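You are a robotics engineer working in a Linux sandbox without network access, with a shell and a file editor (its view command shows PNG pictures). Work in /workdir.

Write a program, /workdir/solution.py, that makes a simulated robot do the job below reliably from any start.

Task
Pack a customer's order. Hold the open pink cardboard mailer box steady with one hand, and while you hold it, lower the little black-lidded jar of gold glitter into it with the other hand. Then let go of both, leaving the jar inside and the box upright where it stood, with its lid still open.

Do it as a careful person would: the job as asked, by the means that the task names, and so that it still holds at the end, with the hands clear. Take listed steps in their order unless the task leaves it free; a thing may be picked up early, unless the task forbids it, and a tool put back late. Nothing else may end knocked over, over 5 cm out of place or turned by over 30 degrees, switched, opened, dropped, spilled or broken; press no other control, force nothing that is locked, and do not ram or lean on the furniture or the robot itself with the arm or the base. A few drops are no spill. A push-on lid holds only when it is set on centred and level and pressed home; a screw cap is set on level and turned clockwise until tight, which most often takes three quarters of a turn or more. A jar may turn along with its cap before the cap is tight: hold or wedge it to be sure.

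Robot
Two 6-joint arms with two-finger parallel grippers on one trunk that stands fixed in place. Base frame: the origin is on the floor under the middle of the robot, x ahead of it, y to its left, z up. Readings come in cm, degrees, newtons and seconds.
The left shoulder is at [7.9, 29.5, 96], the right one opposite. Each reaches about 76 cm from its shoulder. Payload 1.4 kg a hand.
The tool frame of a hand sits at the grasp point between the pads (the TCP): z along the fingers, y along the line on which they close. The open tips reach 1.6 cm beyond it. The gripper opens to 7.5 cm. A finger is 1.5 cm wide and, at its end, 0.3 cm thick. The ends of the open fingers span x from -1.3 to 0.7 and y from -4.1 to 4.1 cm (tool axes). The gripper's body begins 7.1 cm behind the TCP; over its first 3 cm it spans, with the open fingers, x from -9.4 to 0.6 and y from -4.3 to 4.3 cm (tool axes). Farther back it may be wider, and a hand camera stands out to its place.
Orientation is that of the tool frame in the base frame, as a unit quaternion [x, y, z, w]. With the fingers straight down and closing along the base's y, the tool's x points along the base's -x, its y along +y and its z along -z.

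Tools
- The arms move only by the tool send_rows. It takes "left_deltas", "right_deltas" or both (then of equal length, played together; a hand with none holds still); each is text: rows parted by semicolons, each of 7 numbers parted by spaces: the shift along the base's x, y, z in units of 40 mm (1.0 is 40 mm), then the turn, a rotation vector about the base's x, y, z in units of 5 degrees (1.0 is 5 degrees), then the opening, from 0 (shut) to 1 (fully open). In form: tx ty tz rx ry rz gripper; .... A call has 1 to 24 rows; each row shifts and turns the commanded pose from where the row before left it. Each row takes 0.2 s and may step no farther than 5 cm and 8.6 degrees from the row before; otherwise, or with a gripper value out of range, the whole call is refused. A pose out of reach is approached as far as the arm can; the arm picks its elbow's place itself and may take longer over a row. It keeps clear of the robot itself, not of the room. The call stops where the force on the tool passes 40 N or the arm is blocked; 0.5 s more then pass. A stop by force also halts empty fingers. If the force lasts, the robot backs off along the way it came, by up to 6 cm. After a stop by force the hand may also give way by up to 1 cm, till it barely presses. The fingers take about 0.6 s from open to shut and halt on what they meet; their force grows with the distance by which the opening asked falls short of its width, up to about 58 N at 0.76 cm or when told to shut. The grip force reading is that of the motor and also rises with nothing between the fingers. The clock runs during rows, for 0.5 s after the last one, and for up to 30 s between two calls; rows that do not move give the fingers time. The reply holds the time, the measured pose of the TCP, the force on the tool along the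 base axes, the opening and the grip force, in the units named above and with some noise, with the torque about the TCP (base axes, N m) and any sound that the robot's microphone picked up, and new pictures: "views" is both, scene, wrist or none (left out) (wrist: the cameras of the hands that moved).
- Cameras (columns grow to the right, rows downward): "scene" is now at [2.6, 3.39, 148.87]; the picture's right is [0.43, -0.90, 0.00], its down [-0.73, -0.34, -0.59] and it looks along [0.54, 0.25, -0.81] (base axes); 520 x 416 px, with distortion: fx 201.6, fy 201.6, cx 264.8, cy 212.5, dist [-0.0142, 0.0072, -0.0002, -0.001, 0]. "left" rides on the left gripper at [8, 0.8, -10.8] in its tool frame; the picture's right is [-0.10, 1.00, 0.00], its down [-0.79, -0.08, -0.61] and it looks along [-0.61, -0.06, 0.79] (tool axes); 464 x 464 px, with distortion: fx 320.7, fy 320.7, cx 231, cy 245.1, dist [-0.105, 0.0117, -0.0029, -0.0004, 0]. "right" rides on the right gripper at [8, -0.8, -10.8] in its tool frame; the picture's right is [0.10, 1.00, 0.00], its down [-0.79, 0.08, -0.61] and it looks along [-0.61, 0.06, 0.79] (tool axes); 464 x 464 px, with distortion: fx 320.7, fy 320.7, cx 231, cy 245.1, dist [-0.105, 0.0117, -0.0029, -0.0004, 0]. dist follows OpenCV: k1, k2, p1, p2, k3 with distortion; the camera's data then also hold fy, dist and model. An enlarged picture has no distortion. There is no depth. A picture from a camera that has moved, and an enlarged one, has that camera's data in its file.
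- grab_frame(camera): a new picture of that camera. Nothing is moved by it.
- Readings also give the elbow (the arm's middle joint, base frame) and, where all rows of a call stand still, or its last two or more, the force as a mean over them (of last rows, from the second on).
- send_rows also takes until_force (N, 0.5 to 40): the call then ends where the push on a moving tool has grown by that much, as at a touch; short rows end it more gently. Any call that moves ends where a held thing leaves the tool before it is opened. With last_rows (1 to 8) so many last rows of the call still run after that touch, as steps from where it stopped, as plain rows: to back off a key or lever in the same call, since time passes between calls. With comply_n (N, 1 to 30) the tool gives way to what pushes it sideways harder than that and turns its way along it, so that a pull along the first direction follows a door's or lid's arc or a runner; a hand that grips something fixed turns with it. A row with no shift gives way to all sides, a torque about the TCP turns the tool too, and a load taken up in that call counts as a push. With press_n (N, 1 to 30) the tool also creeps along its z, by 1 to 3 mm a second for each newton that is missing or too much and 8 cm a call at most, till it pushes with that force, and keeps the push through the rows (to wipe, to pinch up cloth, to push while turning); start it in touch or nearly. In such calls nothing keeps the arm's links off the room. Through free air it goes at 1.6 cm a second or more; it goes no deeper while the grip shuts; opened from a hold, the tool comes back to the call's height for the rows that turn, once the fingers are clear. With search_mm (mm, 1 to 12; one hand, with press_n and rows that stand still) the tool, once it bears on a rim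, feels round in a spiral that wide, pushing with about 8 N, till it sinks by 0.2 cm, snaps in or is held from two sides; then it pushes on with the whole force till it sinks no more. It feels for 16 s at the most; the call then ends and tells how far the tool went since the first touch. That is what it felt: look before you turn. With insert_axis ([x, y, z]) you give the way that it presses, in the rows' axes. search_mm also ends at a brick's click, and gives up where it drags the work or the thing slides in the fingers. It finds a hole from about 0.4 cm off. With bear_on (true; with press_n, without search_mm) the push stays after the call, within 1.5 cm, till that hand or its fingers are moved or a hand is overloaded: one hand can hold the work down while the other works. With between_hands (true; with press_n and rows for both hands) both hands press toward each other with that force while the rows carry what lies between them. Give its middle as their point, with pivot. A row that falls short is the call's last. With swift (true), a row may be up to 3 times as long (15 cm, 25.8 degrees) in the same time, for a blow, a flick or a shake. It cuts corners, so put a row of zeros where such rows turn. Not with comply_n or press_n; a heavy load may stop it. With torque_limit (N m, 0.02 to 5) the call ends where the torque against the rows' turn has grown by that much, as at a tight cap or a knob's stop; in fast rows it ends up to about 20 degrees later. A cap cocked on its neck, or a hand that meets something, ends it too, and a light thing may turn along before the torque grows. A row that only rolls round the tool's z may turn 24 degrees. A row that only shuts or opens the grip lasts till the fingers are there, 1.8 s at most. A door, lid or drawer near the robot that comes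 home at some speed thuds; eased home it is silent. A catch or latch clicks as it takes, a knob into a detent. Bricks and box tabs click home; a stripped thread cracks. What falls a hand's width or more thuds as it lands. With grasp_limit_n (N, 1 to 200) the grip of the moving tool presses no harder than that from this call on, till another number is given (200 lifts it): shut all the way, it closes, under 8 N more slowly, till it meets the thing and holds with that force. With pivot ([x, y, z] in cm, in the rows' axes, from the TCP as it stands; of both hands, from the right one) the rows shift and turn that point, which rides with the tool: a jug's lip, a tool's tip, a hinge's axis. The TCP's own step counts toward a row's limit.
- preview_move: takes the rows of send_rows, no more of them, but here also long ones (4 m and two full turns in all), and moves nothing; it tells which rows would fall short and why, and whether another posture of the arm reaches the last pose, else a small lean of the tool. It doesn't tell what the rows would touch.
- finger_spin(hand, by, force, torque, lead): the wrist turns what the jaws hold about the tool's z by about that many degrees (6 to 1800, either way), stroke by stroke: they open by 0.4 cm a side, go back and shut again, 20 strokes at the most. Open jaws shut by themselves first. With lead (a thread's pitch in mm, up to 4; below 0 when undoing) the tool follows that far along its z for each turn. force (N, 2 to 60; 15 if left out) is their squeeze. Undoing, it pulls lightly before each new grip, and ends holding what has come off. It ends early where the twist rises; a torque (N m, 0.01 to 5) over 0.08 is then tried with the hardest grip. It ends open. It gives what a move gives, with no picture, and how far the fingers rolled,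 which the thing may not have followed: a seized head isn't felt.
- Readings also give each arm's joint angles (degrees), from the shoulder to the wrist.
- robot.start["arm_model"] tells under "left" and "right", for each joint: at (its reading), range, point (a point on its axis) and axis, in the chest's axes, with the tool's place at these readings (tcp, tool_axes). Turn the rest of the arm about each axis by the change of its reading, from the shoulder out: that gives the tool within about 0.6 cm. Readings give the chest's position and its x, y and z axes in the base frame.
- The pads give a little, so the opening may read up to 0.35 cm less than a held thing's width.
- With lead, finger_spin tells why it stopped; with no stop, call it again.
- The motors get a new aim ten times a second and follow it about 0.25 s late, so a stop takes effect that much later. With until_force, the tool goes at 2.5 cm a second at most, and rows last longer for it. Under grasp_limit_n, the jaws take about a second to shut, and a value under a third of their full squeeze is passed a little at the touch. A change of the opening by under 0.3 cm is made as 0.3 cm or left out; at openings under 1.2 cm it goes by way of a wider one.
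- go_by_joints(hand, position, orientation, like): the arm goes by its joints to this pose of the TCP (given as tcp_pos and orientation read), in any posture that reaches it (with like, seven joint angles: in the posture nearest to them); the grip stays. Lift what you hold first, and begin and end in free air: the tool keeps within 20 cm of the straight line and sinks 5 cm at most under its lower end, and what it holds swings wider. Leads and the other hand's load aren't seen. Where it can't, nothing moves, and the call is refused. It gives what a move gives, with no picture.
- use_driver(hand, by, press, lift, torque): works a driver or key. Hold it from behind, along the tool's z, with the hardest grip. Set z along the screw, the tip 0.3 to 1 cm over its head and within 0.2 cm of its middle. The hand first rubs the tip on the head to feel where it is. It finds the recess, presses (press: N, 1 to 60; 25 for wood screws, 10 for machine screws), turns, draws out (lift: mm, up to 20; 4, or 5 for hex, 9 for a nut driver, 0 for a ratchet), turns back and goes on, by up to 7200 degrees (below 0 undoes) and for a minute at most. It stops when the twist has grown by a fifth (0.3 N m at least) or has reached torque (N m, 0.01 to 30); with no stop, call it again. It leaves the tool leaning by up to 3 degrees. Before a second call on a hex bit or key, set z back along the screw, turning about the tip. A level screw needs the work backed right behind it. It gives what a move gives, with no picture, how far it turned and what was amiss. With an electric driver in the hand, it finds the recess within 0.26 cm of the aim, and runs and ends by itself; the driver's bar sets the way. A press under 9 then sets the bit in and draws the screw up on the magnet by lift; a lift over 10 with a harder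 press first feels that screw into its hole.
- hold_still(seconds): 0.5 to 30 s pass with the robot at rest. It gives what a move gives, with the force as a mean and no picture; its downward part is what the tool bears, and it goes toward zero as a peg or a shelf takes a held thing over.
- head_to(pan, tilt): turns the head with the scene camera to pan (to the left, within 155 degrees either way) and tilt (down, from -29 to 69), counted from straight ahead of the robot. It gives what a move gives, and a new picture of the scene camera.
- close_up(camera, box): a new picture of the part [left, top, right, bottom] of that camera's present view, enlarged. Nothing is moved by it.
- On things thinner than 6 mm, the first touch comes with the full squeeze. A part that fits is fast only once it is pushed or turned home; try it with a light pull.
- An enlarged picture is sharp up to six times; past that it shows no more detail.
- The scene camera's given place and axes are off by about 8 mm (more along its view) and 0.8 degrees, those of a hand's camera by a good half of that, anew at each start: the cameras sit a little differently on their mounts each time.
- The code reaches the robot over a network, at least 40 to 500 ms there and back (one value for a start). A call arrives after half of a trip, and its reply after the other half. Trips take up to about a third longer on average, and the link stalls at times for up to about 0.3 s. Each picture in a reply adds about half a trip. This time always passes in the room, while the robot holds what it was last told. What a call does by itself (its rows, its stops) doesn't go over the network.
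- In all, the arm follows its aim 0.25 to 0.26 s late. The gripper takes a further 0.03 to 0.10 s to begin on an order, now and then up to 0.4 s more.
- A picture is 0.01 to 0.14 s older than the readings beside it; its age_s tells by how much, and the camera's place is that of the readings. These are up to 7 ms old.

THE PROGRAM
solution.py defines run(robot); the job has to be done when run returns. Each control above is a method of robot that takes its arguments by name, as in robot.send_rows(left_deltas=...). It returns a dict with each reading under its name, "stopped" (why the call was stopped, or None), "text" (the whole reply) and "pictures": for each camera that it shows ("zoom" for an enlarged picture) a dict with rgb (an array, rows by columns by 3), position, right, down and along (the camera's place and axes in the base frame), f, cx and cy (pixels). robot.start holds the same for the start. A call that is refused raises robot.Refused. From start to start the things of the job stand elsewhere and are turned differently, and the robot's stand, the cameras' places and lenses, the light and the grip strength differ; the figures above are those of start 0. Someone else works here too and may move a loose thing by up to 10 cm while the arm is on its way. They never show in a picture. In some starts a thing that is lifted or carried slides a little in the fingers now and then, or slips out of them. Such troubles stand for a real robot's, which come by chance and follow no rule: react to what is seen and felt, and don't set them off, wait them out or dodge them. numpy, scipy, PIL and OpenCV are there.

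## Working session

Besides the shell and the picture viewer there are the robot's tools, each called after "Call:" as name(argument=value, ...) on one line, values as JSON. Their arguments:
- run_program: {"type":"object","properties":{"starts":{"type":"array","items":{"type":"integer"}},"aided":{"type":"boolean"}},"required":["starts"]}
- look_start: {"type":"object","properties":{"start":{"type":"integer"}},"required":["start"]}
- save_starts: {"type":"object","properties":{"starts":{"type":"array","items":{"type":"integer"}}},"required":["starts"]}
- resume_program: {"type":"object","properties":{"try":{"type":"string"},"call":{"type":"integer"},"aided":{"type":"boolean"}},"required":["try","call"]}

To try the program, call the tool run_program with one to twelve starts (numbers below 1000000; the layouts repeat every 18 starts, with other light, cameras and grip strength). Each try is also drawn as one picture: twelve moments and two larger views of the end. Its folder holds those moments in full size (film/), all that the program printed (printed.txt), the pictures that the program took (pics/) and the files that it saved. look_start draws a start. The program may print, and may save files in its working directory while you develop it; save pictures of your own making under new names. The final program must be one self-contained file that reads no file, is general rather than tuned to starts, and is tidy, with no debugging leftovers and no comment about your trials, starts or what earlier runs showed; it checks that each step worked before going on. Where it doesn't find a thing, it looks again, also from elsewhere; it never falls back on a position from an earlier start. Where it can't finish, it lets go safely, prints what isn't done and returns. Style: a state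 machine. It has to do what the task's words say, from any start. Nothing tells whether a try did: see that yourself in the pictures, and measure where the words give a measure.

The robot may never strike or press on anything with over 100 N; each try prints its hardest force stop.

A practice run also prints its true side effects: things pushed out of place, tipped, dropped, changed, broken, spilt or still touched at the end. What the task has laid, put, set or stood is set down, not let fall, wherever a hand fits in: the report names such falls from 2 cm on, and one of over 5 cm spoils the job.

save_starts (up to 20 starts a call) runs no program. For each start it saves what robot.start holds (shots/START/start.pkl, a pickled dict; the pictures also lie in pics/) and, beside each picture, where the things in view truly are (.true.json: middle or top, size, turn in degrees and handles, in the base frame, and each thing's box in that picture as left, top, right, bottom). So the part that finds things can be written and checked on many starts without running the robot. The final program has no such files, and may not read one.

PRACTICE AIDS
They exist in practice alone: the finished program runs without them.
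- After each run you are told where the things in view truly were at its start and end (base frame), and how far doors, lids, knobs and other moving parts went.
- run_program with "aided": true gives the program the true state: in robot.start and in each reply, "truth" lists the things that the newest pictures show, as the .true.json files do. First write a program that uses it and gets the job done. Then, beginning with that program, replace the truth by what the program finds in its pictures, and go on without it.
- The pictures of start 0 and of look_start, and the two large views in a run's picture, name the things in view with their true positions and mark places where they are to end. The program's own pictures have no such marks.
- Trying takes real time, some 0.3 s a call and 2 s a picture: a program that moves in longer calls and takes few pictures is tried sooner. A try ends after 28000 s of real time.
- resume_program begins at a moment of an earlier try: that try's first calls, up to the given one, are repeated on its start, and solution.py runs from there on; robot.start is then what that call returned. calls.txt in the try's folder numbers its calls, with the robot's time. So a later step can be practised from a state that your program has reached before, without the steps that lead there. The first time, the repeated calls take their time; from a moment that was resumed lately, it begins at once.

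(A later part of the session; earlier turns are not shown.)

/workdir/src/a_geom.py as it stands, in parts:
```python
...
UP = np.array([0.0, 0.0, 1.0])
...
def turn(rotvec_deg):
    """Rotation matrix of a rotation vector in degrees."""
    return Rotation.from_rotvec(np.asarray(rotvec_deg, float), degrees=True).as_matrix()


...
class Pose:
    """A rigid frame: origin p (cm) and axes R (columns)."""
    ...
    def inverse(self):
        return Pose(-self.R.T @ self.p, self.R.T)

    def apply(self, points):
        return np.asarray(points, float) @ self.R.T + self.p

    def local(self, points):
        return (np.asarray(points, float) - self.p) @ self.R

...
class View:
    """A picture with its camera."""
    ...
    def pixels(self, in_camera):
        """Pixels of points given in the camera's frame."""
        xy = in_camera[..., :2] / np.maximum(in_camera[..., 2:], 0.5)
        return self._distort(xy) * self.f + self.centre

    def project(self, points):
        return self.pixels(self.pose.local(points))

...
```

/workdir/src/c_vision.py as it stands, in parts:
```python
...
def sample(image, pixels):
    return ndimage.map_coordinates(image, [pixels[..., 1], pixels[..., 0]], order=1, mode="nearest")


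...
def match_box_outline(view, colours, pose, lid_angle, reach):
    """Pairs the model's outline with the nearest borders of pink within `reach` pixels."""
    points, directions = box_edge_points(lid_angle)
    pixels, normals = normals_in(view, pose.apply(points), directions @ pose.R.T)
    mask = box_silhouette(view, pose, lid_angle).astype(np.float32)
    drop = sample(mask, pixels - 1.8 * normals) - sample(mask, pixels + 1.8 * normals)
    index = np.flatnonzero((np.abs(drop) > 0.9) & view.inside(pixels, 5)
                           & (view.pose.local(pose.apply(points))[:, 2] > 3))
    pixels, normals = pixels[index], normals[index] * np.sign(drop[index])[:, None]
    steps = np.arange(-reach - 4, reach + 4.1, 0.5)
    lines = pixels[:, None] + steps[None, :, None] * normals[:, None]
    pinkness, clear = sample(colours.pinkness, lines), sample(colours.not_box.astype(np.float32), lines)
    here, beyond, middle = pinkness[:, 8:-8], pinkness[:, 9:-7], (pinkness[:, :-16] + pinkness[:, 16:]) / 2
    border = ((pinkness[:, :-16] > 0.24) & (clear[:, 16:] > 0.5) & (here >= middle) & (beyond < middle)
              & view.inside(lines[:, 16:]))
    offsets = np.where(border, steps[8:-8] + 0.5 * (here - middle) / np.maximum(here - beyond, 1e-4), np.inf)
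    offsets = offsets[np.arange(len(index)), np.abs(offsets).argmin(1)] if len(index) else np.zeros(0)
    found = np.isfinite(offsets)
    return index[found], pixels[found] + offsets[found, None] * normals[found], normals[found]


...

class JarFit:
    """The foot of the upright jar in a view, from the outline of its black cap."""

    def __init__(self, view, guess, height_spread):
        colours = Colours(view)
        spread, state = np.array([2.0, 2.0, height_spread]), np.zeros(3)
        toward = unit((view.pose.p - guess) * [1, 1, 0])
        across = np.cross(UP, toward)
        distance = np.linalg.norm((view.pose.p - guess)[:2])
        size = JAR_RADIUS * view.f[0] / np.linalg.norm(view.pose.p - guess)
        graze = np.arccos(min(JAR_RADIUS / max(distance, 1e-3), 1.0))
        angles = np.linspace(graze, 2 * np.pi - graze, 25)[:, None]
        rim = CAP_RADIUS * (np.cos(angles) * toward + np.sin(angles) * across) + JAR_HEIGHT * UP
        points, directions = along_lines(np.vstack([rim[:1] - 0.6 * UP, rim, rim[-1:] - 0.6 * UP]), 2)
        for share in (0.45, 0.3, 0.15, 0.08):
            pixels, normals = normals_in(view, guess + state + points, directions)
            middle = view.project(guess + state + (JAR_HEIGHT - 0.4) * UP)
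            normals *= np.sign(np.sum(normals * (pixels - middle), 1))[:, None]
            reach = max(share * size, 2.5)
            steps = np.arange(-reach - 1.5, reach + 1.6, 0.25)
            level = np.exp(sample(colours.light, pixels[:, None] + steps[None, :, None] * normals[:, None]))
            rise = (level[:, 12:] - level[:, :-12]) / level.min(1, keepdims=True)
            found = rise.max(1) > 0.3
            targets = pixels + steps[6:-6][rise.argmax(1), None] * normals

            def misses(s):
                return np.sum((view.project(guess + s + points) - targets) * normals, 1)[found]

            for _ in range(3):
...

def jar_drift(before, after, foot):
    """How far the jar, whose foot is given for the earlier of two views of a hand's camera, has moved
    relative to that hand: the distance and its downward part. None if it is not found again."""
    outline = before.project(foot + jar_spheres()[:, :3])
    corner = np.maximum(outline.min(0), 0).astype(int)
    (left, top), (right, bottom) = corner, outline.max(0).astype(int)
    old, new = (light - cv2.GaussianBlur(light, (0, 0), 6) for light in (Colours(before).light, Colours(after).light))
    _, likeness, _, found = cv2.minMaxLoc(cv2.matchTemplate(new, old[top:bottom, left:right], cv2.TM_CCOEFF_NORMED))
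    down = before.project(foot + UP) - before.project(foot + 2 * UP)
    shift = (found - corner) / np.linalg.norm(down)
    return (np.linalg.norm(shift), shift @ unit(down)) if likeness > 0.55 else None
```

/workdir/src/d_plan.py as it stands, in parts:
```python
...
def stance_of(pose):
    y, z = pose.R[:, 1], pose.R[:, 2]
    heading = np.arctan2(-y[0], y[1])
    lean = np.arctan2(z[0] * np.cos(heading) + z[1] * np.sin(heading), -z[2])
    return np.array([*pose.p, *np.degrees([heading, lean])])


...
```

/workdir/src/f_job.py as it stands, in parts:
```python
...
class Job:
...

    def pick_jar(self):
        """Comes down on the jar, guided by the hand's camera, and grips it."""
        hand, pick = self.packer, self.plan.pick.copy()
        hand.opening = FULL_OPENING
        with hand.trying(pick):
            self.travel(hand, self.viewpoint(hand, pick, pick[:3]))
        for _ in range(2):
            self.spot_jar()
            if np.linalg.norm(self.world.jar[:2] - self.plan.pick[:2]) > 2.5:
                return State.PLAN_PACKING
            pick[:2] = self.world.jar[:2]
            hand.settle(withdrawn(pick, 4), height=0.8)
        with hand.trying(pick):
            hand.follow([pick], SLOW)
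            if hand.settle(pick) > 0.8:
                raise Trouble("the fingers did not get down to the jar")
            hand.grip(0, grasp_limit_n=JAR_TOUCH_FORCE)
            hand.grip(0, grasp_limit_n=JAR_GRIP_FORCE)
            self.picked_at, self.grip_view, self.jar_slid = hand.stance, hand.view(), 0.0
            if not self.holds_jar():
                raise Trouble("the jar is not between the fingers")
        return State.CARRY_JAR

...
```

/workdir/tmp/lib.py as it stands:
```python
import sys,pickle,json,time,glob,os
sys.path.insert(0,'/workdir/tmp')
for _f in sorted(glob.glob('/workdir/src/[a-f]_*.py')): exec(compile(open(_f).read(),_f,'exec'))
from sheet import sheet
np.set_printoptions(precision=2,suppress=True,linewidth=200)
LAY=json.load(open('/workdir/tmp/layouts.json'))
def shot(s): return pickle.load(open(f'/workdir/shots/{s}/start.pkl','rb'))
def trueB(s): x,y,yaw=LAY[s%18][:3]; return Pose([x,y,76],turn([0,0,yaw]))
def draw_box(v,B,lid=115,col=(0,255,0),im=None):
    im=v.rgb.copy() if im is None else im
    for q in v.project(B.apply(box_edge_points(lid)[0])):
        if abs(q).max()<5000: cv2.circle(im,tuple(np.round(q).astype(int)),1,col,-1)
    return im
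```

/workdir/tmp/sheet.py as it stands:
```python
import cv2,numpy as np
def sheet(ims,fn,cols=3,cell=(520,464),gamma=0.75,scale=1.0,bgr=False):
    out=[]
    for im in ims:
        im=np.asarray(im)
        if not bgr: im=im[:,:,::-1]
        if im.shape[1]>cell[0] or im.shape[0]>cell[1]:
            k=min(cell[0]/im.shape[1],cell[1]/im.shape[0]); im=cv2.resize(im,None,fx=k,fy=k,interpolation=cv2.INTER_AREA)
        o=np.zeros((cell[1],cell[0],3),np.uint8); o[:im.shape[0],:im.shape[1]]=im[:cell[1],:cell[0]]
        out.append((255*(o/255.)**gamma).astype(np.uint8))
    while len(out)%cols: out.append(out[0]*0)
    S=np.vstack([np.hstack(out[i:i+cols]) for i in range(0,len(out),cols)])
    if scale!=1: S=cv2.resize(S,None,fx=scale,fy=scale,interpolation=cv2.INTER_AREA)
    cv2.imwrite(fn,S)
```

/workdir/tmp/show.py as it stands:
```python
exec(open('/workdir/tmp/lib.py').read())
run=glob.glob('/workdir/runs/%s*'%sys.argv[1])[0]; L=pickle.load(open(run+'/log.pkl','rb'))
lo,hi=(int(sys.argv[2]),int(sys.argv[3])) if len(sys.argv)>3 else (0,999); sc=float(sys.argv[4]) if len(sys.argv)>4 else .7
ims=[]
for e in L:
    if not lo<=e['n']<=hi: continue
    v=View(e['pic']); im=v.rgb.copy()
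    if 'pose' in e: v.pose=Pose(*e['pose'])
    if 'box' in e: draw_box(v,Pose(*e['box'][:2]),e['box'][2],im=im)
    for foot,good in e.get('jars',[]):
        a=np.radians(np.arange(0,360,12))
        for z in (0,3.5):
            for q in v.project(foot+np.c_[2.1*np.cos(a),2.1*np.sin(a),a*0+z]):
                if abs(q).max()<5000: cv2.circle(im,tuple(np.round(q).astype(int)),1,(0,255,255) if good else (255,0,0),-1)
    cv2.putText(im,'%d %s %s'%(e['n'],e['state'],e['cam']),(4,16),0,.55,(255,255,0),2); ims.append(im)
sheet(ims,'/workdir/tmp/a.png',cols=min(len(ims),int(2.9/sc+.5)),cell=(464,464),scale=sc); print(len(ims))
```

```bash
cd /workdir && sed -n '/^CARRY_JAR/,/^SURVEY/p' runs/019_start102/trace.txt | cut -c1-200 | head -40; grep -h drift runs/019*/trace.txt | cut -c1-30 | tr '\n' ' '
```

```text
CARRY_JAR 54s truth box [37.4, 3.2, 78.0] 7.0/0 jar [49.0, -8.0, 77.6]/0
  #28 56.3s r n=6 d=[0.  0.  5.6] r=[-0.  0.  0.]  -> [48.66 -8.63 82.52] w=4.08 g=20 F=[-1.  1. -1.] 
  drift [1.23 1.23] truth box [37.4, 3.2, 78.0] 7.0/0 jar [48.4, -8.3, 80.9]/2
  TROUBLE the jar has slid in the fingers
RECOVER 56s truth box [37.4, 3.2, 78.0] 7.0/0 jar [48.4, -8.3, 80.9]/2
  #30 58.1s r n=4 d=[0.   0.   2.36] r=[ 0.7 -1.7  0. ]  -> [49.03 -8.48 85.11] w=4.08 g=20 F=[ 5.  1. -1.] 
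  route gap 3.8 to [ 49.72  -9.3   86.62 109.89  40.28]
  #31 59.4s r n=3 d=[ 0.1   0.06 -0.23] r=[-0.4  1.1 -0.2]  -> [49.06 -8.49 85.71] w=4.08 g=20 F=[-5. -0.  0.] 
  #32 62.1s r n=10 d=[ 0.07  0.07 -5.83] r=[-0.2  0.8  0.1]  -> [49.27 -8.41 80.23] w=4.08 g=20 F=[-2. -0.  1.] 
  #33 63.4s r n=3 d=[ 0.   0.  -0.6] r=[0. 0. 0.]  -> [49.29 -8.36 79.69] w=4.08 g=20 F=[-0. -1.  1.] 
  #34 64.7s r n=3 d=[ 0.   0.  -0.6] r=[0. 0. 0.]  -> [49.33 -8.38 79.12] w=4.08 g=20 F=[2. 0. 2.] 
  #35 66.0s r n=3 d=[ 0.   0.  -0.6] r=[0. 0. 0.]  -> [49.34 -8.38 79.09] w=4.08 g=20 F=[-1. -0.  4.] 
  #36 67.2s r n=3 d=[ 0.   0.  -0.6] r=[0. 0. 0.]  -> [49.37 -8.38 79.07] w=4.08 g=21 F=[2. 0. 4.] 
  #37 68.6s r n=1 d=[0. 0. 0.] r=[0. 0. 0.]  -> [49.3  -8.3  79.11] w=5.28 g=0 F=[ 3.  1. -0.] 
  #39 70.4s r n=4 d=[0.  0.  1.3] r=[ 0.  -0.1  0. ]  -> [49.14 -8.34 78.7 ] w=5.28 g=0 F=[-5. -1.  1.] 
  #40 72.0s r n=5 d=[0.16 0.04 1.71] r=[ 0.2 -0.5 -0.1]  -> [48.85 -8.49 79.23] w=5.28 g=0 F=[ 0. -0. -3.] 
  #41 73.5s r n=4 d=[0.45 0.19 1.18] r=[ 0.4 -1.4  0.1]  -> [49.49 -8.21 80.77] w=5.28 g=0 F=[ 4.  1. -1.] 
  drift [1.75 1.73] truth box [37.4, 3.2, 78.0] 7.0/0 jar [49.1, -8.0, 77.6]/0
  #43 75.9s r n=7 d=[0.   0.   3.33] r=[-0.2  0.5  0. ]  -> [49.53 -8.25 84.15] w=5.28 g=0 F=[-0.  0. -2.] 
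  route gap 3.0 to [ 50.24 -11.03  88.79  94.83  40.46]
  #44 77.6s r n=5 d=[ 0.12 -1.9   2.9 ] r=[ -0.1   0.4 -14.9]  -> [49.72 -9.89 87.2 ] w=5.28 g=0 F=[ 6.  1. -0.] 
  #45 78.9s l n=1 d=[0. 0. 0.] r=[0. 0. 0.]  -> [33.48 10.35 79.15] w=5.31 g=0 F=[-1.  1.  1.] 
  #46 81.2s l n=8 d=[0.   0.   4.47] r=[0.1 0.  0. ]  -> [33.17 10.53 82.77] w=5.31 g=0 F=[ 0.  1. -1.] 
  route gap 1.6 to [ 35.05  10.2   91.24   7.12 -12.18]
  #47 83.9s l n=5 d=[ 1.57 -0.02  6.24] r=[ 0.4 -9.   0.1]  -> [34.93 10.43 89.08] w=5.31 g=0 F=[ 0. -0. -2.] 
SURVEY 84s truth box [37.4, 3.2, 78.0] 7.0/0 jar [49.1, -8.0, 77.6]/0
CARRY_JAR 135s truth box [37.4, 3.2, 78.0] 7.0/0 jar [48.9, -8.1, 77.6]/0
  #76 138.1s r n=6 d=[0.  0.  5.6] r=[ 0.1 -0.3  0. ]  -> [48.56 -7.73 82.06] w=3.92 g=19 F=[ 2.  0. -2.] 
  drift [ 0.09 -0.05] truth box [37.4, 3.2, 78.0] 7.0/0 jar [48.6, -8.4, 81.8]/3
  route gap 1.5 to [ 38.57  -1.24  85.45 100.    40.  ]
  #78 141.7s r n=12 d=[-10.71   7.3    1.34] r=[ 0.4 -1.2 -0.4]  -> [37.93 -0.44 83.91] w=3.76 g=20 F=[ 4.  1. -0.] 
  drift [ 0.25 -0.24] truth box [37.4, 3.3, 78.0] 7.0/0 jar [38.2, -1.8, 84.0]/2
LOWER_JAR 142s truth box [37.4, 3.3, 78.0] 7.0/0 jar [38.2, -1.8, 84.0]/2
  fit l True ov 0.98 ed 25 db 0.34 d [-0.01 -0.02  0.4 ] [ 0.4 -0.2 -0.2] bias [ 0.37 -0.34  2.19] [ 1.7  2.3 -1.1] cam [ 0.35  0.24 -0.08] 0.74 at [-3.13  7.84  3.78]
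  fit r True ov 0.96 ed 105 db 0.04 d [-0.    0.02 -0.17] [-0.5  0.2  0.1] bias [ 0.72 -0.81  2.05] [-0.5  0.3 -0.8] cam [-0.11 -0.13  0.94] 0.86 at [ 0.12 -4.12  7.85]
  #82 144.5s r n=6 d=[-0.08 -0.   -2.79] r=[ 0.3  0.2 -0.1]  -> [38.16 -0.27 82.09] w=3.76 g=20 F=[-0.  0.  2.] 
  fit r True ov 0.93 ed 115 db 0.03 d [-0.01  0.04  0.05] [-0.2 -0.3 -0. ] bias [ 0.72 -0.8   1.89] [-0.8  0.7 -0.7] cam [-0.11 -0.13  0.94] 0.86 at [ 0.35 -3.95  6.07]
  #84 147.0s r n=7 d=[-0.3  -0.22 -3.22] r=[-0.3  1.6  0. ]  -> [37.87 -0.46 78.8 ] w=3.76 g=19 F=[0. 1. 1.] 
  #85 148.3s r n=3 d=[ 0.   0.  -0.6] r=[0. 0. 0.]  -> [37.9  -0.46 78.19] w=3.76 g=20 F=[0. 0. 2.] 
  #86 149.6s r n=3 d=[ 0.   0.  -0.6] r=[0. 0. 0.]  -> [37.88 -0.41 78.1 ] w=3.76 g=20 F=[-1. -2.  5.] 
  drift [1.23 1.23] truth box    drift [1.75 1.73] truth box    drift [ 0.09 -0.05] truth bo   drift [ 0.25 -0.24] truth bo   drift None truth box [37.4,    drift [0. 0.] truth box [45.   drift [0. 0.] truth box [45.   drift [2.32 1.48] truth box    drift [0. 0.] truth box [47.   drift [0. 0.] truth box [47.   drift [0.95 0.95] truth box    drift [0. 0.] truth box [37.   drift [0. 0.] truth box [37.   drift None truth box [37.9,    drift [0. 0.] truth box [41.   drift [0. 0.] truth box [41.   drift [1.27 1.27] truth box    drift [0. 0.] truth box [50.   drift [0.09 0.  ] truth box    drift [6.12 1.15] truth box    drift [0. 0.] truth box [44.   drift [0. 0.] truth box [44.   drift [5.02 1.33] truth box    drift [0. 0.] truth box [48.   drift [0. 0.] truth box [48.   drift [3.06 2.04] truth box  
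```

```bash
cd /workdir && sed -n '/^SURVEY 84/,/^CARRY_JAR/p' runs/019_start102/trace.txt | sed -n '/^SIGHT_BOX/,$p' | cut -c1-200; python3 tmp/show.py 019_start102 66 81 0.7; cp tmp/a.png tmp/b.png; python3 tmp/show.py 019_start29 7 18 0.9
```

```text
SIGHT_BOX 113s truth box [37.5, 3.2, 78.0] 7.0/0 jar [49.1, -8.0, 77.6]/0
  route gap 3.7 to [ 39.16  -7.06  93.4  100.    40.  ]
  #63 118.1s r n=20 d=[12.95 36.94 -7.06] r=[ 16.8 -19.3 119.6]  -> [38.48 -6.54 91.87] w=7.48 g=0 F=[-5. -1. -0.] 
  fit r True ov 0.98 ed 125 db 0.13 d [0.13 0.06 0.11] [ 0.  -0.   0.1] bias [ 0.59 -0.88  1.74] [-0.4  0.3 -0.6] cam [-0.11 -0.13  0.94] 0.86 at [ -0.14 -10.27  15.78]
PLAN_PACKING 118s truth box [37.5, 3.2, 78.0] 7.0/0 jar [49.1, -8.0, 77.6]/0
  plan 0.23 left hold [-3.14  7.87  3.36] [  7.66 -20.45] pick [ 49.55  -8.45  80.15 100.    40.  ] place [ 0.   -4.    2.65] [100.  40.]
PICK_JAR 118s truth box [37.5, 3.2, 78.0] 7.0/0 jar [49.1, -8.0, 77.6]/0
  route gap 4.0 to [ 49.89 -10.35  86.45 100.    40.  ]
  #65 122.0s r n=7 d=[10.69 -2.99 -7.27] r=[0.2 0.4 0.6]  -> [49.25 -9.34 84.84] w=7.48 g=0 F=[-5. -1.  0.] 
  jar True [49.94 -8.86 77.73] from [49.55 -8.45 77.85] sh 0.98 dk 1.18 g 0.60 db 0.15
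  #67 124.5s r n=6 d=[-0.03  1.29 -2.66] r=[ 0.2  0.3 -0.2]  -> [49.48 -8.15 82.55] w=7.48 g=0 F=[-0.  0.  3.] 
  #68 125.8s r n=3 d=[-0.26  0.1  -0.37] r=[-0.   0.3 -0.2]  -> [49.23 -8.12 82.03] w=7.48 g=0 F=[-1. -1.  2.] 
  jar True [49.84 -8.47 77.77] from [49.94 -8.86 77.85] sh 0.79 dk 1.10 g 0.60 db 0.22
  #70 127.7s r n=3 d=[-0.11  0.46  0.07] r=[ 0.1 -0.1 -0.2]  -> [48.9  -7.76 81.43] w=7.48 g=0 F=[2. 0. 0.] 
  #71 129.8s r n=7 d=[ 0.22  0.1  -3.33] r=[ 0.1 -0.6  0.4]  -> [49.35 -7.52 78.86] w=7.48 g=0 F=[-0.  1.  2.] 
  #72 131.2s r n=4 d=[-0.23 -0.14 -0.76] r=[-0.2  0.2  0.2]  -> [48.95 -7.68 77.91] w=7.48 g=0 F=[-4. -1.  1.] 
  #73 134.5s r n=1 d=[0. 0. 0.] r=[0. 0. 0.] {'grasp_limit_n': 7.5} -> [48.84 -7.69 77.8 ] w=4.02 g=6 F=[-5. -1.  0.] 
  #74 135.4s r n=1 d=[0. 0. 0.] r=[0. 0. 0.] {'grasp_limit_n': 20} -> [48.85 -7.7  77.8 ] w=3.98 g=18 F=[-4. -1.  1.] 
CARRY_JAR 135s truth box [37.4, 3.2, 78.0] 7.0/0 jar [48.9, -8.1, 77.6]/0
7
5
```

View /workdir/tmp/b.png

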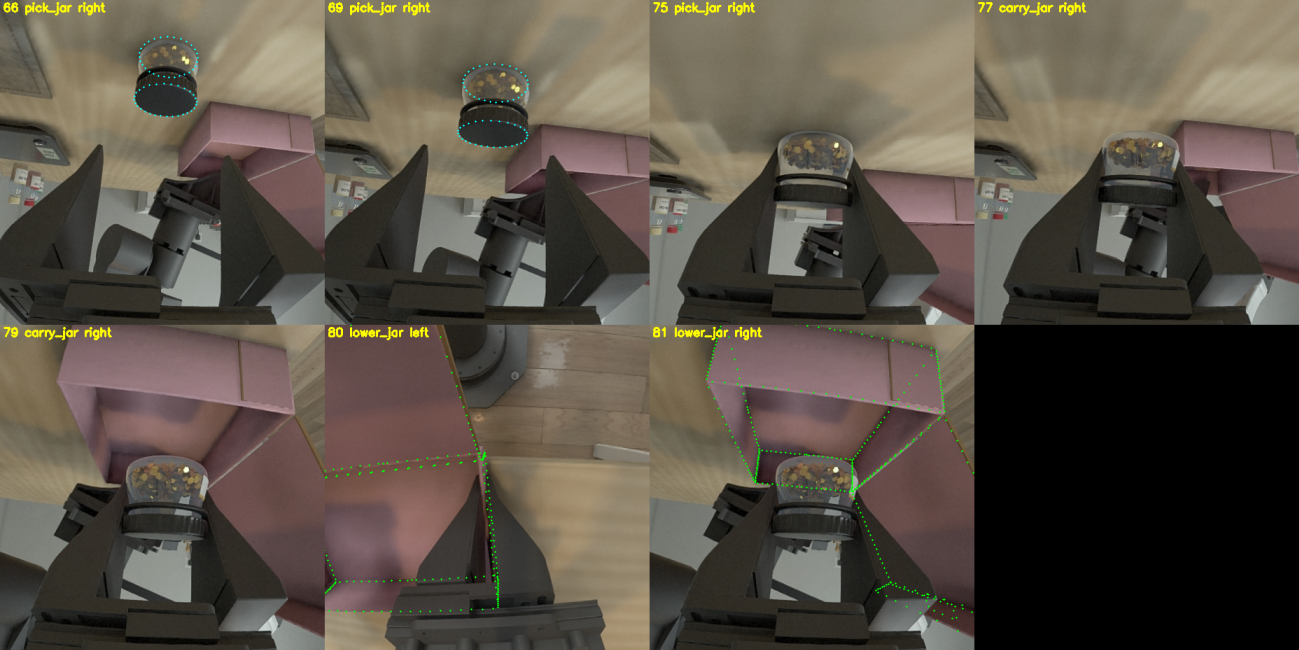

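View /workdir/tmp/a.png

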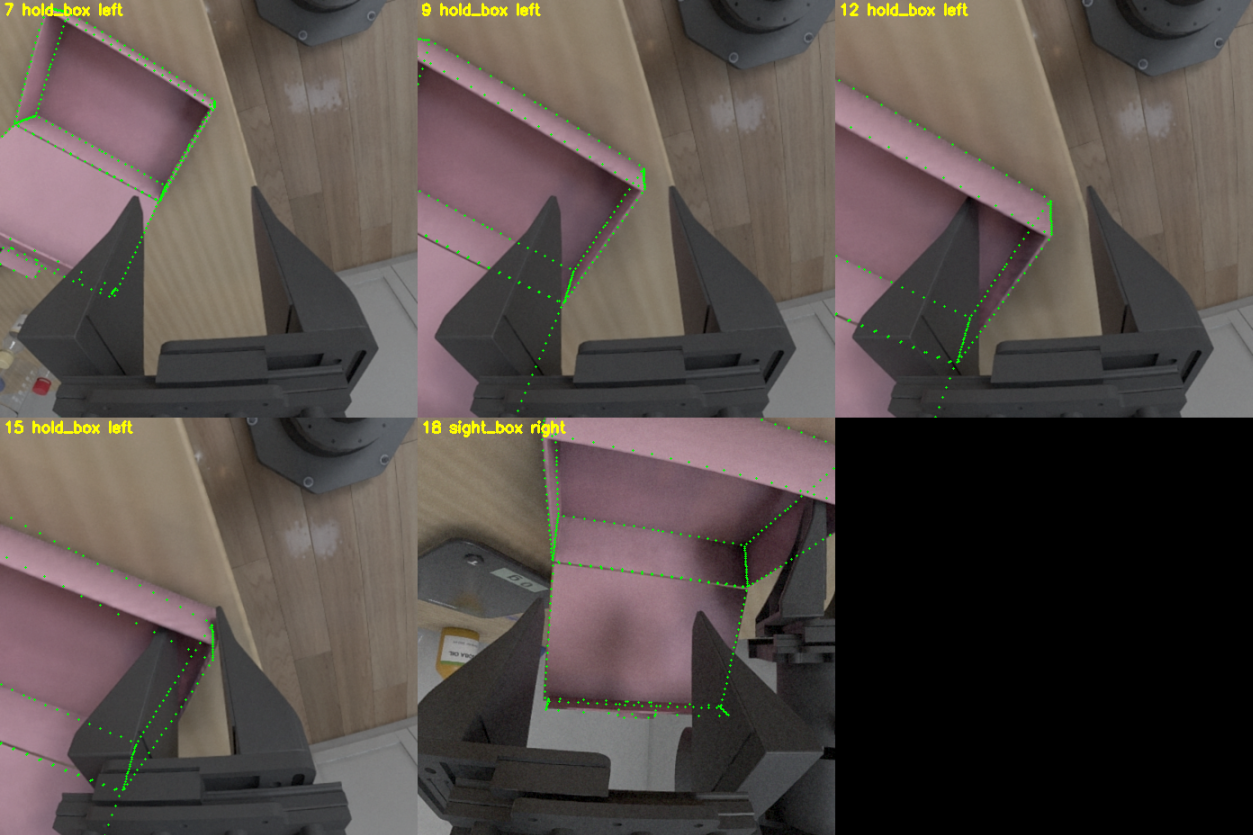

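```bash
cd /workdir && cat tmp/stats.py; cat > tmp/s2.py <<'E'
exec(open('/workdir/tmp/lib.py').read())
rows=[]
for pat in sys.argv[1:]:
  for p in sorted(glob.glob('/workdir/runs/%s_*/log.pkl'%pat)):
    L=pickle.load(open(p,'rb'))
    es=[e for e in L if e['state']=='lower_jar' and 'box' in e and e['r'][e['cam']+'_grip_width']>3 and e['r'][e['cam']+'_grip_width']<4.6]
    if not es: continue
    e=es[-1]; t=e['truth']; B=Pose(np.array(t['mailer box']['centre'])-2*UP,turn([0,0,t['mailer box']['yaw']]))
    T=B@Pose(*e['box'][:2]).inverse()@Pose(*e['tool']); s=stance_of(T); h=np.radians(s[3])
    d=np.array(t['glitter jar']['centre'])-1.6*UP-T.p
    rows.append([d[0]*np.cos(h)+d[1]*np.sin(h),-d[0]*np.sin(h)+d[1]*np.cos(h),-d[2]])
    print(p[14:-8].ljust(13),'fwd %5.2f side %5.2f height %.2f'%tuple(rows[-1]),'lean %.0f w %.2f'%(s[4],e['r'][e['cam']+'_grip_width']))
print(np.mean(rows,0),np.std(rows,0))
E
python3 tmp/s2.py 008 009 011 019
```

```text
exec(open('/workdir/tmp/lib.py').read())
import re
for run in sorted(sum([glob.glob('/workdir/runs/%s*'%a) for a in sys.argv[1:]],[]),key=lambda r:(r.split('/')[-1][:3],int(r.split('start')[1]))):
    L=pickle.load(open(run+'/log.pkl','rb')); txt=open(run+'/trace.txt').read(); out=[]
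    for e in L:
        if e['cam']=='right' and e['r']['right_grip_width']<4.5 and 'glitter jar' in e['truth']:
            T=tool_of(e['r'],'right'); j=e['truth']['glitter jar']; out.append((np.array(j['centre'])-T.p)@tool_axes(stance_of(T)[3],0)*[-1,1,-1])
    jars=re.findall(r'jar (\w+) \[(.*?)\] from \[(.*?)\] sh (\S+) dk (\S+) g (\S+)',txt)
    dz=' '.join('%s%+.2f(%s,%s)'%('' if j[0]=='True' else 'X',float(j[1].split()[2])-float(j[2].split()[2]),j[3],j[5]) for j in jars)
    fits=re.findall(r'fit (.) (\w+) ov (\S+) ed (\d+)',txt)
    w=re.findall(r"limit_n': 10.*?w=(\S+)",txt)
    print(run.split('/')[-1],'w',w,'jar-in-hand',' '.join(str(o.round(1)) for o in out[:3]),'|',dz,'| ov',min(f[2] for f in fits),'ed',min(int(f[3]) for f in fits),sum(f[1]!='True' for f in fits))
008_start1    fwd  0.43 side  0.08 height 1.90 lean 40 w 4.03
008_start2    fwd  0.71 side -0.00 height 2.82 lean 25 w 4.02
008_start3    fwd  0.83 side  0.01 height 2.36 lean 30 w 4.03
008_start4    fwd  0.67 side  0.02 height 2.31 lean 45 w 4.01
008_start5    fwd  0.70 side -0.01 height 1.96 lean 45 w 4.07
008_start6    fwd  0.31 side  0.09 height 2.36 lean 45 w 4.04
009_start10   fwd  0.98 side -0.04 height 2.51 lean 41 w 4.00
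009_start11   fwd  0.57 side  0.03 height 2.46 lean 40 w 4.05
009_start12   fwd  0.60 side -0.02 height 2.63 lean 39 w 4.06
009_start13   fwd  0.82 side -0.01 height 2.51 lean 35 w 4.03
009_start14   fwd  0.62 side -0.07 height 2.21 lean 45 w 4.02
009_start15   fwd  0.88 side -0.00 height 2.74 lean 24 w 4.03
009_start16   fwd  0.73 side -0.01 height 2.52 lean 31 w 4.00
009_start17   fwd  0.83 side -0.03 height 2.48 lean 35 w 4.04
009_start7    fwd  0.84 side  0.07 height 2.45 lean 45 w 4.03
009_start8    fwd  0.76 side -0.00 height 2.00 lean 39 w 4.03
009_start9    fwd  0.86 side -0.04 height 2.29 lean 40 w 4.03
011_start101  fwd  0.27 side  0.14 height 1.92 lean 39 w 4.03
011_start102  fwd  0.75 side  0.00 height 2.15 lean 40 w 4.00
011_start104  fwd  0.09 side -0.01 height 2.26 lean 45 w 4.00
011_start105  fwd  0.53 side  0.04 height 1.92 lean 35 w 4.10
011_start106  fwd  0.07 side  0.13 height 2.31 lean 40 w 4.02
011_start107  fwd  0.21 side  0.08 height 2.02 lean 41 w 4.00
011_start108  fwd  0.57 side  0.01 height 2.21 lean 40 w 4.06
011_start109  fwd -0.14 side -0.09 height 1.92 lean 40 w 3.98
011_start20   fwd  0.03 side  0.01 height 2.17 lean 40 w 3.99
011_start29   fwd  0.25 side  0.05 height 2.04 lean 35 w 4.02
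011_start33   fwd  0.82 side  0.12 height 2.18 lean 36 w 4.02
019_start102  fwd -1.03 side -0.01 height 1.47 lean 40 w 3.76
019_start103  fwd  0.45 side  0.05 height 2.11 lean 41 w 4.03
019_start105  fwd  0.39 side  0.00 height 2.08 lean 36 w 4.10
019_start108  fwd  0.28 side  0.04 height 2.18 lean 45 w 4.00
019_start110  fwd  0.22 side  0.05 height 2.06 lean 35 w 4.07
019_start111  fwd  0.04 side -0.01 height 2.16 lean 35 w 3.98
019_start112  fwd  0.04 side  0.06 height 2.20 lean 35 w 4.03
019_start29   fwd  0.31 side  0.02 height 2.01 lean 44 w 4.02
[0.45 0.02 2.22] [0.39 0.05 0.27]
```

```bash
cd /workdir && cat > tmp/j1.py <<'E'
exec(open('/workdir/tmp/lib.py').read())
def V(e):
    v=View(e['pic']); v.pose=Pose(*e['pose']); v.tool=Pose(*e['tool']); return v
D=[]
for pat in ('008','009','011','019'):
  for p in sorted(glob.glob('/workdir/runs/%s_*/log.pkl'%pat)):
    L=pickle.load(open(p,'rb'))
    es=[e for e in L if e['state']=='lower_jar' and 'box' in e and 3<e['r'][e['cam']+'_grip_width']<4.6]
    if not es: continue
    e=es[0]; t=e['truth']; B=Pose(np.array(t['mailer box']['centre'])-2*UP,turn([0,0,t['mailer box']['yaw']]))
    T=B@Pose(*e['box'][:2]).inverse()@Pose(*e['tool']); inhand=T.local(np.array(t['glitter jar']['centre'])-1.6*UP)
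    P=[x for x in L if x['state']=='pick_jar' and x['n']<e['n'] and 'tool' in x][-3:]
    g=P[2]; foot=Pose(*g['tool']).apply(inhand)
    D.append(dict(name=p[14:-8],far=V(P[0]),near=V(P[1]),grip=V(g),foot=foot,fits=[x['jars'][-1][0] for x in P[:2]]))
pickle.dump(D,open('/workdir/tmp/jars.pkl','wb'))
ims=[]
for d in D[-20:]:
    v=d['near']; f=JarFit(v,d['fits'][0],0.5); c=v.project(f.foot+2.4*UP).astype(int); k=2.2
    x0,y0=max(c[0]-70,0),max(c[1]-70,0)
    im=cv2.resize(np.clip((v.rgb[y0:y0+140,x0:x0+140]/255.)**.6*255,0,255).astype(np.uint8),None,fx=k,fy=k,interpolation=cv2.INTER_CUBIC)
    a=np.radians(np.arange(0,360,12))
    for q in v.project(f.foot+np.c_[2.05*np.cos(a),2.05*np.sin(a),a*0+3.5]): cv2.circle(im,tuple(np.round((q-[x0,y0]+.5)*k-.5).astype(int)),1,(0,255,255),-1)
    cv2.putText(im,d['name'][4:]+' %.2f'%f.share,(4,16),0,.55,(255,255,0),2); ims.append(im)
sheet(ims,'/workdir/tmp/a.png',cols=5,cell=(308,308),scale=1)
E
python3 tmp/j1.py
```

```text
Traceback (most recent call last):
  File "/workdir/tmp/j1.py", line 14, in <module>
    D.append(dict(name=p[14:-8],far=V(P[0]),near=V(P[1]),grip=V(g),foot=foot,fits=[x['jars'][-1][0] for x in P[:2]]))
                                                                                   ~^^^^^^^^
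KeyError: 'jars'
```

View /workdir/tmp/a.png

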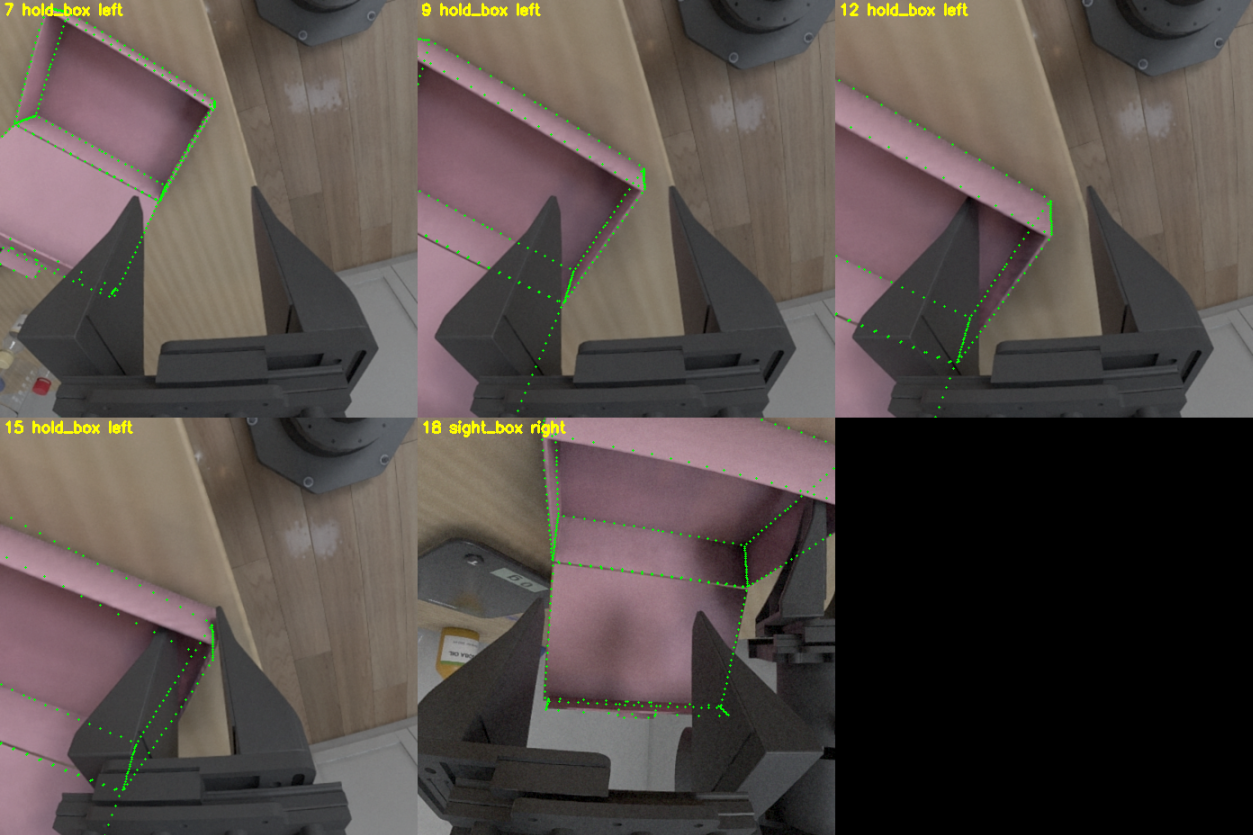

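```bash
cd /workdir && python3 - <<'E'
s=open('tmp/j1.py').read()
s=s.replace("""P=[x for x in L if x['state']=='pick_jar' and x['n']<e['n'] and 'tool' in x][-3:]
""","""A=[x for x in L if x['state']=='pick_jar' and x['n']<e['n'] and 'tool' in x]; P=[x for x in A if 'jars' in x][-2:]+[A[-1]]
""")
open('tmp/j1.py','w').write(s)
E
python3 tmp/j1.py
```

```text
(no output)
```

View /workdir/tmp/a.png

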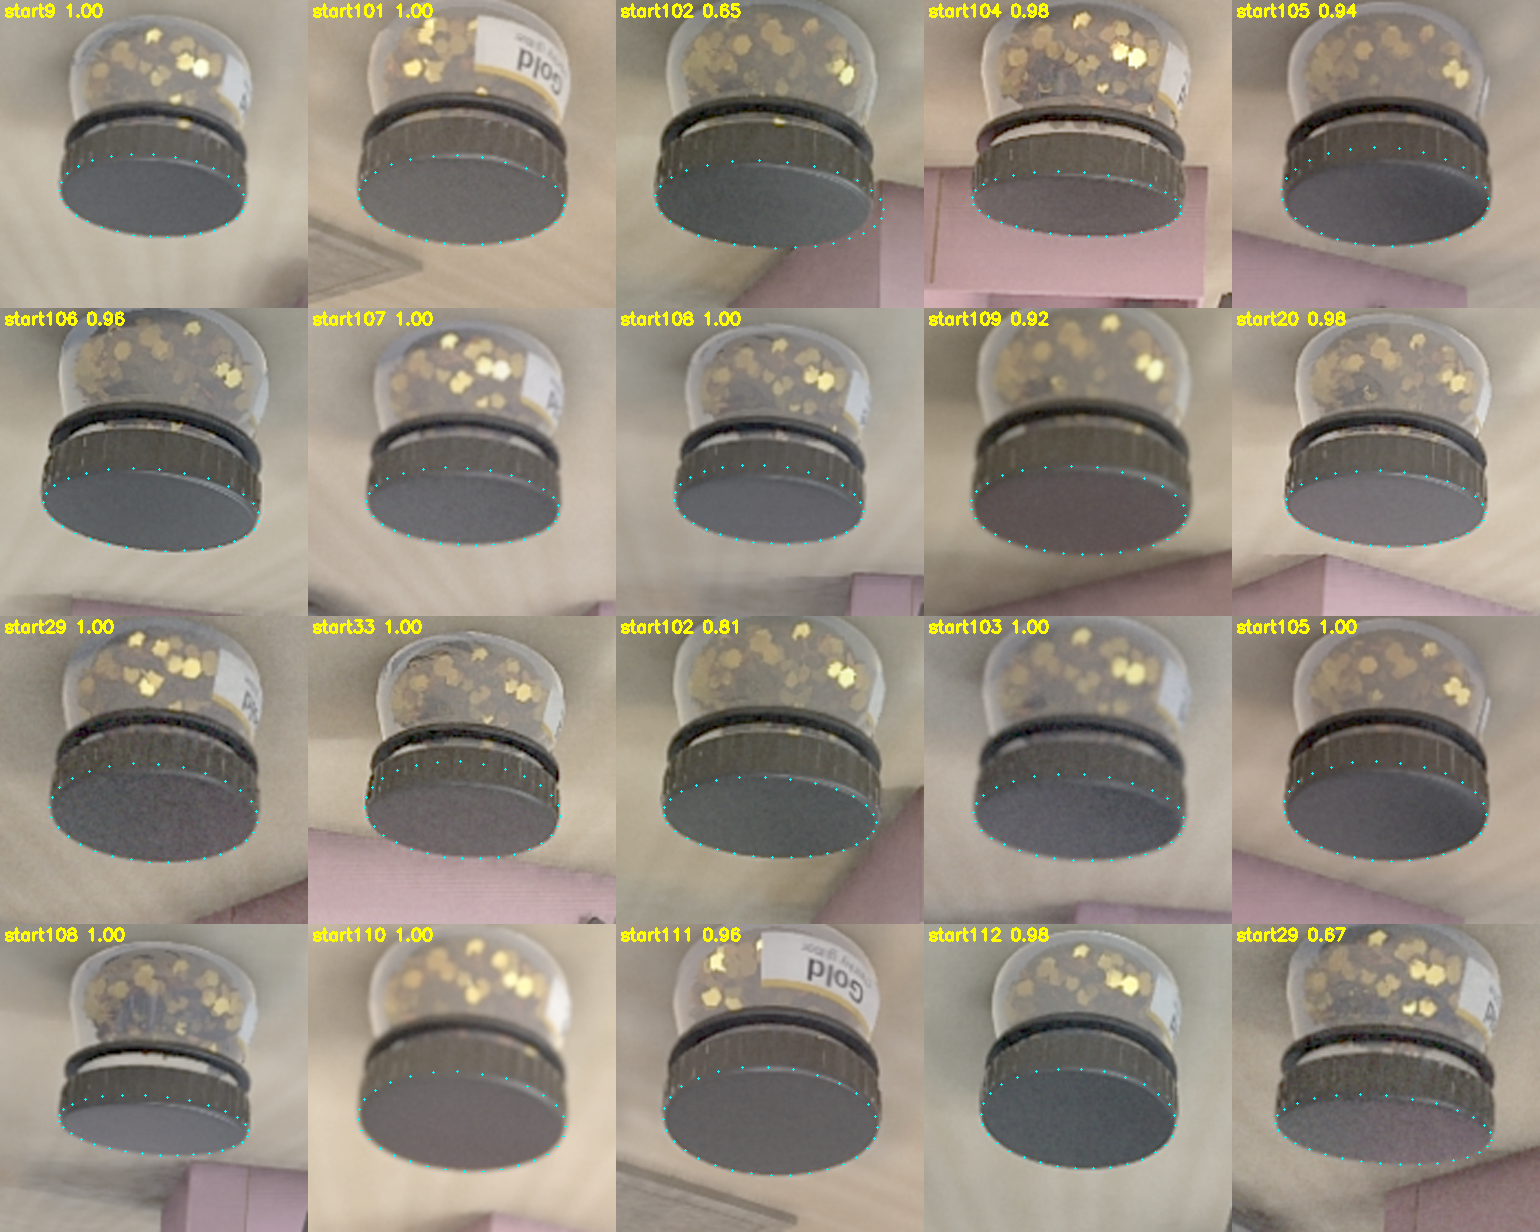

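```bash
cd /workdir && cat > tmp/j2.py <<'E'
exec(open('/workdir/tmp/lib.py').read())
D=pickle.load(open('/workdir/tmp/jars.pkl','rb'))
src=open('/workdir/src/c_vision.py').read(); src=src[src.index('class JarFit'):src.index('def jar_drift')]
def ev(tag,s,verbose=False):
    g=dict(globals()); exec(s,g); E=[]; sh=[]
    for d in D:
        h=np.radians(stance_of(d['grip'].tool)[3]); A=np.array([[np.cos(h),np.sin(h),0],[-np.sin(h),np.cos(h),0],[0,0,1]])
        far=g['JarFit'](d['far'],d['fits'][0]+[.3,-.3,.2],.5); near=g['JarFit'](d['near'],d['fits'][0],.5)
        E.append(np.r_[A@(far.foot-d['foot']),A@(near.foot-d['foot'])]); sh.append((far.share,near.share))
    E=np.array(E); print(tag.ljust(12),'mean',E.mean(0),'std',E.std(0),'max near fwd',np.abs(E[:,3]-E[:,3].mean()).max().round(2),'share',np.min(sh,0),np.mean(sh,0))
    if verbose:
        for d,e,s_ in zip(D,E,sh): print(d['name'],e,np.round(s_,2))
ev('old',src)
old=src[src.index("            level = np.exp("):src.index("            found = ")]
for k in (0.5,1,1.5):
  for kw in (0,.5,1):
    new='''            lines = pixels[:, None] + steps[None, :, None] * normals[:, None]
            level = np.exp(sample(colours.light + %f * colours.pinkness + %f * colours.warmth, lines))
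            rise = (level[:, 12:] - level[:, :-12]) / level.min(1, keepdims=True)
'''%(k,kw)
    ev('k%.1f %.1f'%(k,kw),src.replace(old,new))
new='''            lines = pixels[:, None] + steps[None, :, None] * normals[:, None]
            level = sample(colours.light + 1.0 * colours.pinkness + 0.5 * colours.warmth, lines)
            rise = (level[:, 12:] - level[:, :-12])
'''
ev('log',src.replace(old,new).replace('> 0.3\n','> 0.2\n'))
ev('log side',src.replace(old,new).replace('> 0.3\n','> 0.2\n').replace('rim[:1] - 0.6 * UP, rim, rim[-1:] - 0.6 * UP','rim[:1] - 0.7 * UP, rim[:1] - 0.45 * UP,rim[:1] - 0.2 * UP, rim, rim[-1:] - 0.2 * UP,rim[-1:] - 0.45 * UP,rim[-1:] - 0.7 * UP'),True)
E
python3 tmp/j2.py
```

```text
old          mean [-0.44 -0.2  -0.12 -0.21 -0.05 -0.07] std [0.4  0.17 0.44 0.48 0.15 0.31] max near fwd 2.15 share [0.77 0.  ] [0.99 0.92]
k0.5 0.0     mean [-0.43 -0.2  -0.12 -0.22 -0.05 -0.07] std [0.39 0.17 0.44 0.49 0.15 0.3 ] max near fwd 2.2 share [0.75 0.  ] [0.99 0.92]
k0.5 0.5     mean [-0.43 -0.2  -0.12 -0.19 -0.06 -0.08] std [0.39 0.17 0.44 0.49 0.15 0.3 ] max near fwd 2.2 share [0.85 0.  ] [0.99 0.93]
k0.5 1.0     mean [-0.43 -0.2  -0.12 -0.19 -0.06 -0.08] std [0.39 0.17 0.44 0.48 0.15 0.29] max near fwd 2.16 share [0.9 0. ] [0.99 0.94]
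k1.0 0.0     mean [-0.44 -0.2  -0.12 -0.22 -0.07 -0.07] std [0.39 0.17 0.44 0.44 0.15 0.29] max near fwd 2.22 share [0.73 0.13] [0.99 0.92]
k1.0 0.5     mean [-0.44 -0.2  -0.12 -0.21 -0.07 -0.07] std [0.39 0.17 0.44 0.44 0.15 0.29] max near fwd 2.21 share [0.87 0.12] [0.99 0.93]
k1.0 1.0     mean [-0.43 -0.2  -0.12 -0.2  -0.07 -0.07] std [0.39 0.17 0.45 0.46 0.15 0.29] max near fwd 2.21 share [0.88 0.12] [0.99 0.93]
k1.5 0.0     mean [-0.44 -0.2  -0.12 -0.24 -0.06 -0.07] std [0.39 0.17 0.45 0.47 0.15 0.28] max near fwd 2.19 share [0.79 0.21] [0.99 0.91]
k1.5 0.5     mean [-0.43 -0.2  -0.12 -0.21 -0.06 -0.08] std [0.39 0.17 0.45 0.44 0.15 0.25] max near fwd 2.21 share [0.85 0.19] [0.99 0.92]
k1.5 1.0     mean [-0.43 -0.2  -0.13 -0.22 -0.07 -0.07] std [0.39 0.17 0.44 0.44 0.16 0.29] max near fwd 2.19 share [0.87 0.13] [0.99 0.92]
log          mean [-0.3  -0.19 -0.24 -0.06 -0.07 -0.14] std [0.37 0.17 0.43 0.36 0.17 0.3 ] max near fwd 1.31 share [0.88 0.13] [0.99 0.94]
log side     mean [-0.33 -0.19 -0.23 -0.12 -0.05 -0.14] std [0.34 0.17 0.44 0.33 0.16 0.25] max near fwd 1.3 share [0.92 0.07] [0.99 0.94]
008_start1 [-0.25 -0.52  0.3   0.05 -0.31 -0.23] [1. 1.]
008_start2 [-0.25 -0.38  0.51 -0.15 -0.08 -0.28] [1. 1.]
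008_start3 [-0.21 -0.26 -0.21 -0.2   0.05 -0.44] [1. 1.]
008_start4 [-0.34 -0.24 -1.23 -0.   -0.23 -0.2 ] [1. 1.]
008_start5 [-0.07  0.21  0.77 -0.45  0.22  0.78] [1.   0.07]
008_start6 [ 0.14 -0.27  0.21  0.03  0.02 -0.29] [1. 1.]
009_start10 [-0.66 -0.2   0.68 -0.43  0.06 -0.02] [1. 1.]
009_start11 [-0.14  0.18 -0.15 -0.17  0.17 -0.25] [1. 1.]
009_start12 [-0.32 -0.24  0.11 -1.06 -0.1  -0.02] [1.   0.73]
009_start13 [-1.24 -0.39 -0.72 -0.28  0.1  -0.46] [1. 1.]
009_start14 [-0.69 -0.32 -0.37 -0.13  0.08 -0.46] [1.   0.98]
009_start15 [-0.68 -0.34  0.05 -0.3   0.19 -0.43] [0.98 1.  ]
009_start16 [-0.33  0.03 -0.03 -0.24 -0.11 -0.35] [1.   0.98]
009_start17 [-0.31 -0.1  -0.61  0.07  0.23 -0.4 ] [1. 1.]
009_start7 [-0.28  0.01  0.22 -0.24 -0.02 -0.24] [1. 1.]
009_start8 [-0.27 -0.31  0.04 -0.1  -0.28 -0.19] [1. 1.]
009_start9 [-0.9  -0.32 -0.63 -0.21 -0.14 -0.41] [1. 1.]
011_start101 [ 0.21 -0.1  -0.17  0.19 -0.08  0.21] [1.   0.98]
011_start102 [-0.17 -0.05  0.2   0.24 -0.1   0.15] [0.92 0.92]
011_start104 [-0.35 -0.18 -0.34 -0.09  0.11 -0.07] [0.93 1.  ]
011_start105 [-0.21 -0.2  -0.8   0.07  0.02  0.11] [1.   0.87]
011_start106 [-0.46 -0.1  -0.4  -0.26 -0.14 -0.14] [1.   0.98]
011_start107 [-0.35 -0.32 -0.77 -0.05 -0.09 -0.13] [1. 1.]
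011_start108 [-0.51 -0.08 -0.67 -0.42 -0.12 -0.07] [1. 1.]
011_start109 [-0.15 -0.38 -0.09  0.18 -0.3   0.02] [0.98 0.83]
011_start20 [-0.33 -0.32  0.12 -0.17 -0.24 -0.06] [1. 1.]
011_start29 [-0.41 -0.21 -0.23 -0.17 -0.08  0.  ] [1. 1.]
011_start33 [-1.06 -0.3  -0.27 -0.53 -0.1   0.29] [1.   0.97]
019_start102 [ 0.67 -0.19 -0.55  1.18 -0.18 -0.56] [1.   0.93]
019_start103 [-0.44 -0.24 -0.67 -0.29 -0.2  -0.18] [1. 1.]
019_start105 [-0.29 -0.03 -0.46  0.1   0.07  0.13] [1. 1.]
019_start108 [-0.63 -0.33 -0.7  -0.32 -0.31 -0.24] [1. 1.]
019_start110 [-0.15  0.09  0.02  0.09  0.19 -0.13] [1. 1.]
019_start111 [ 0.03  0.06 -0.48  0.01  0.05 -0.09] [0.98 0.97]
019_start112 [-0.22 -0.41 -0.39 -0.04 -0.3  -0.07] [0.98 1.  ]
019_start29 [-0.25 -0.09 -0.6  -0.18  0.03 -0.21] [1.   0.68]
```

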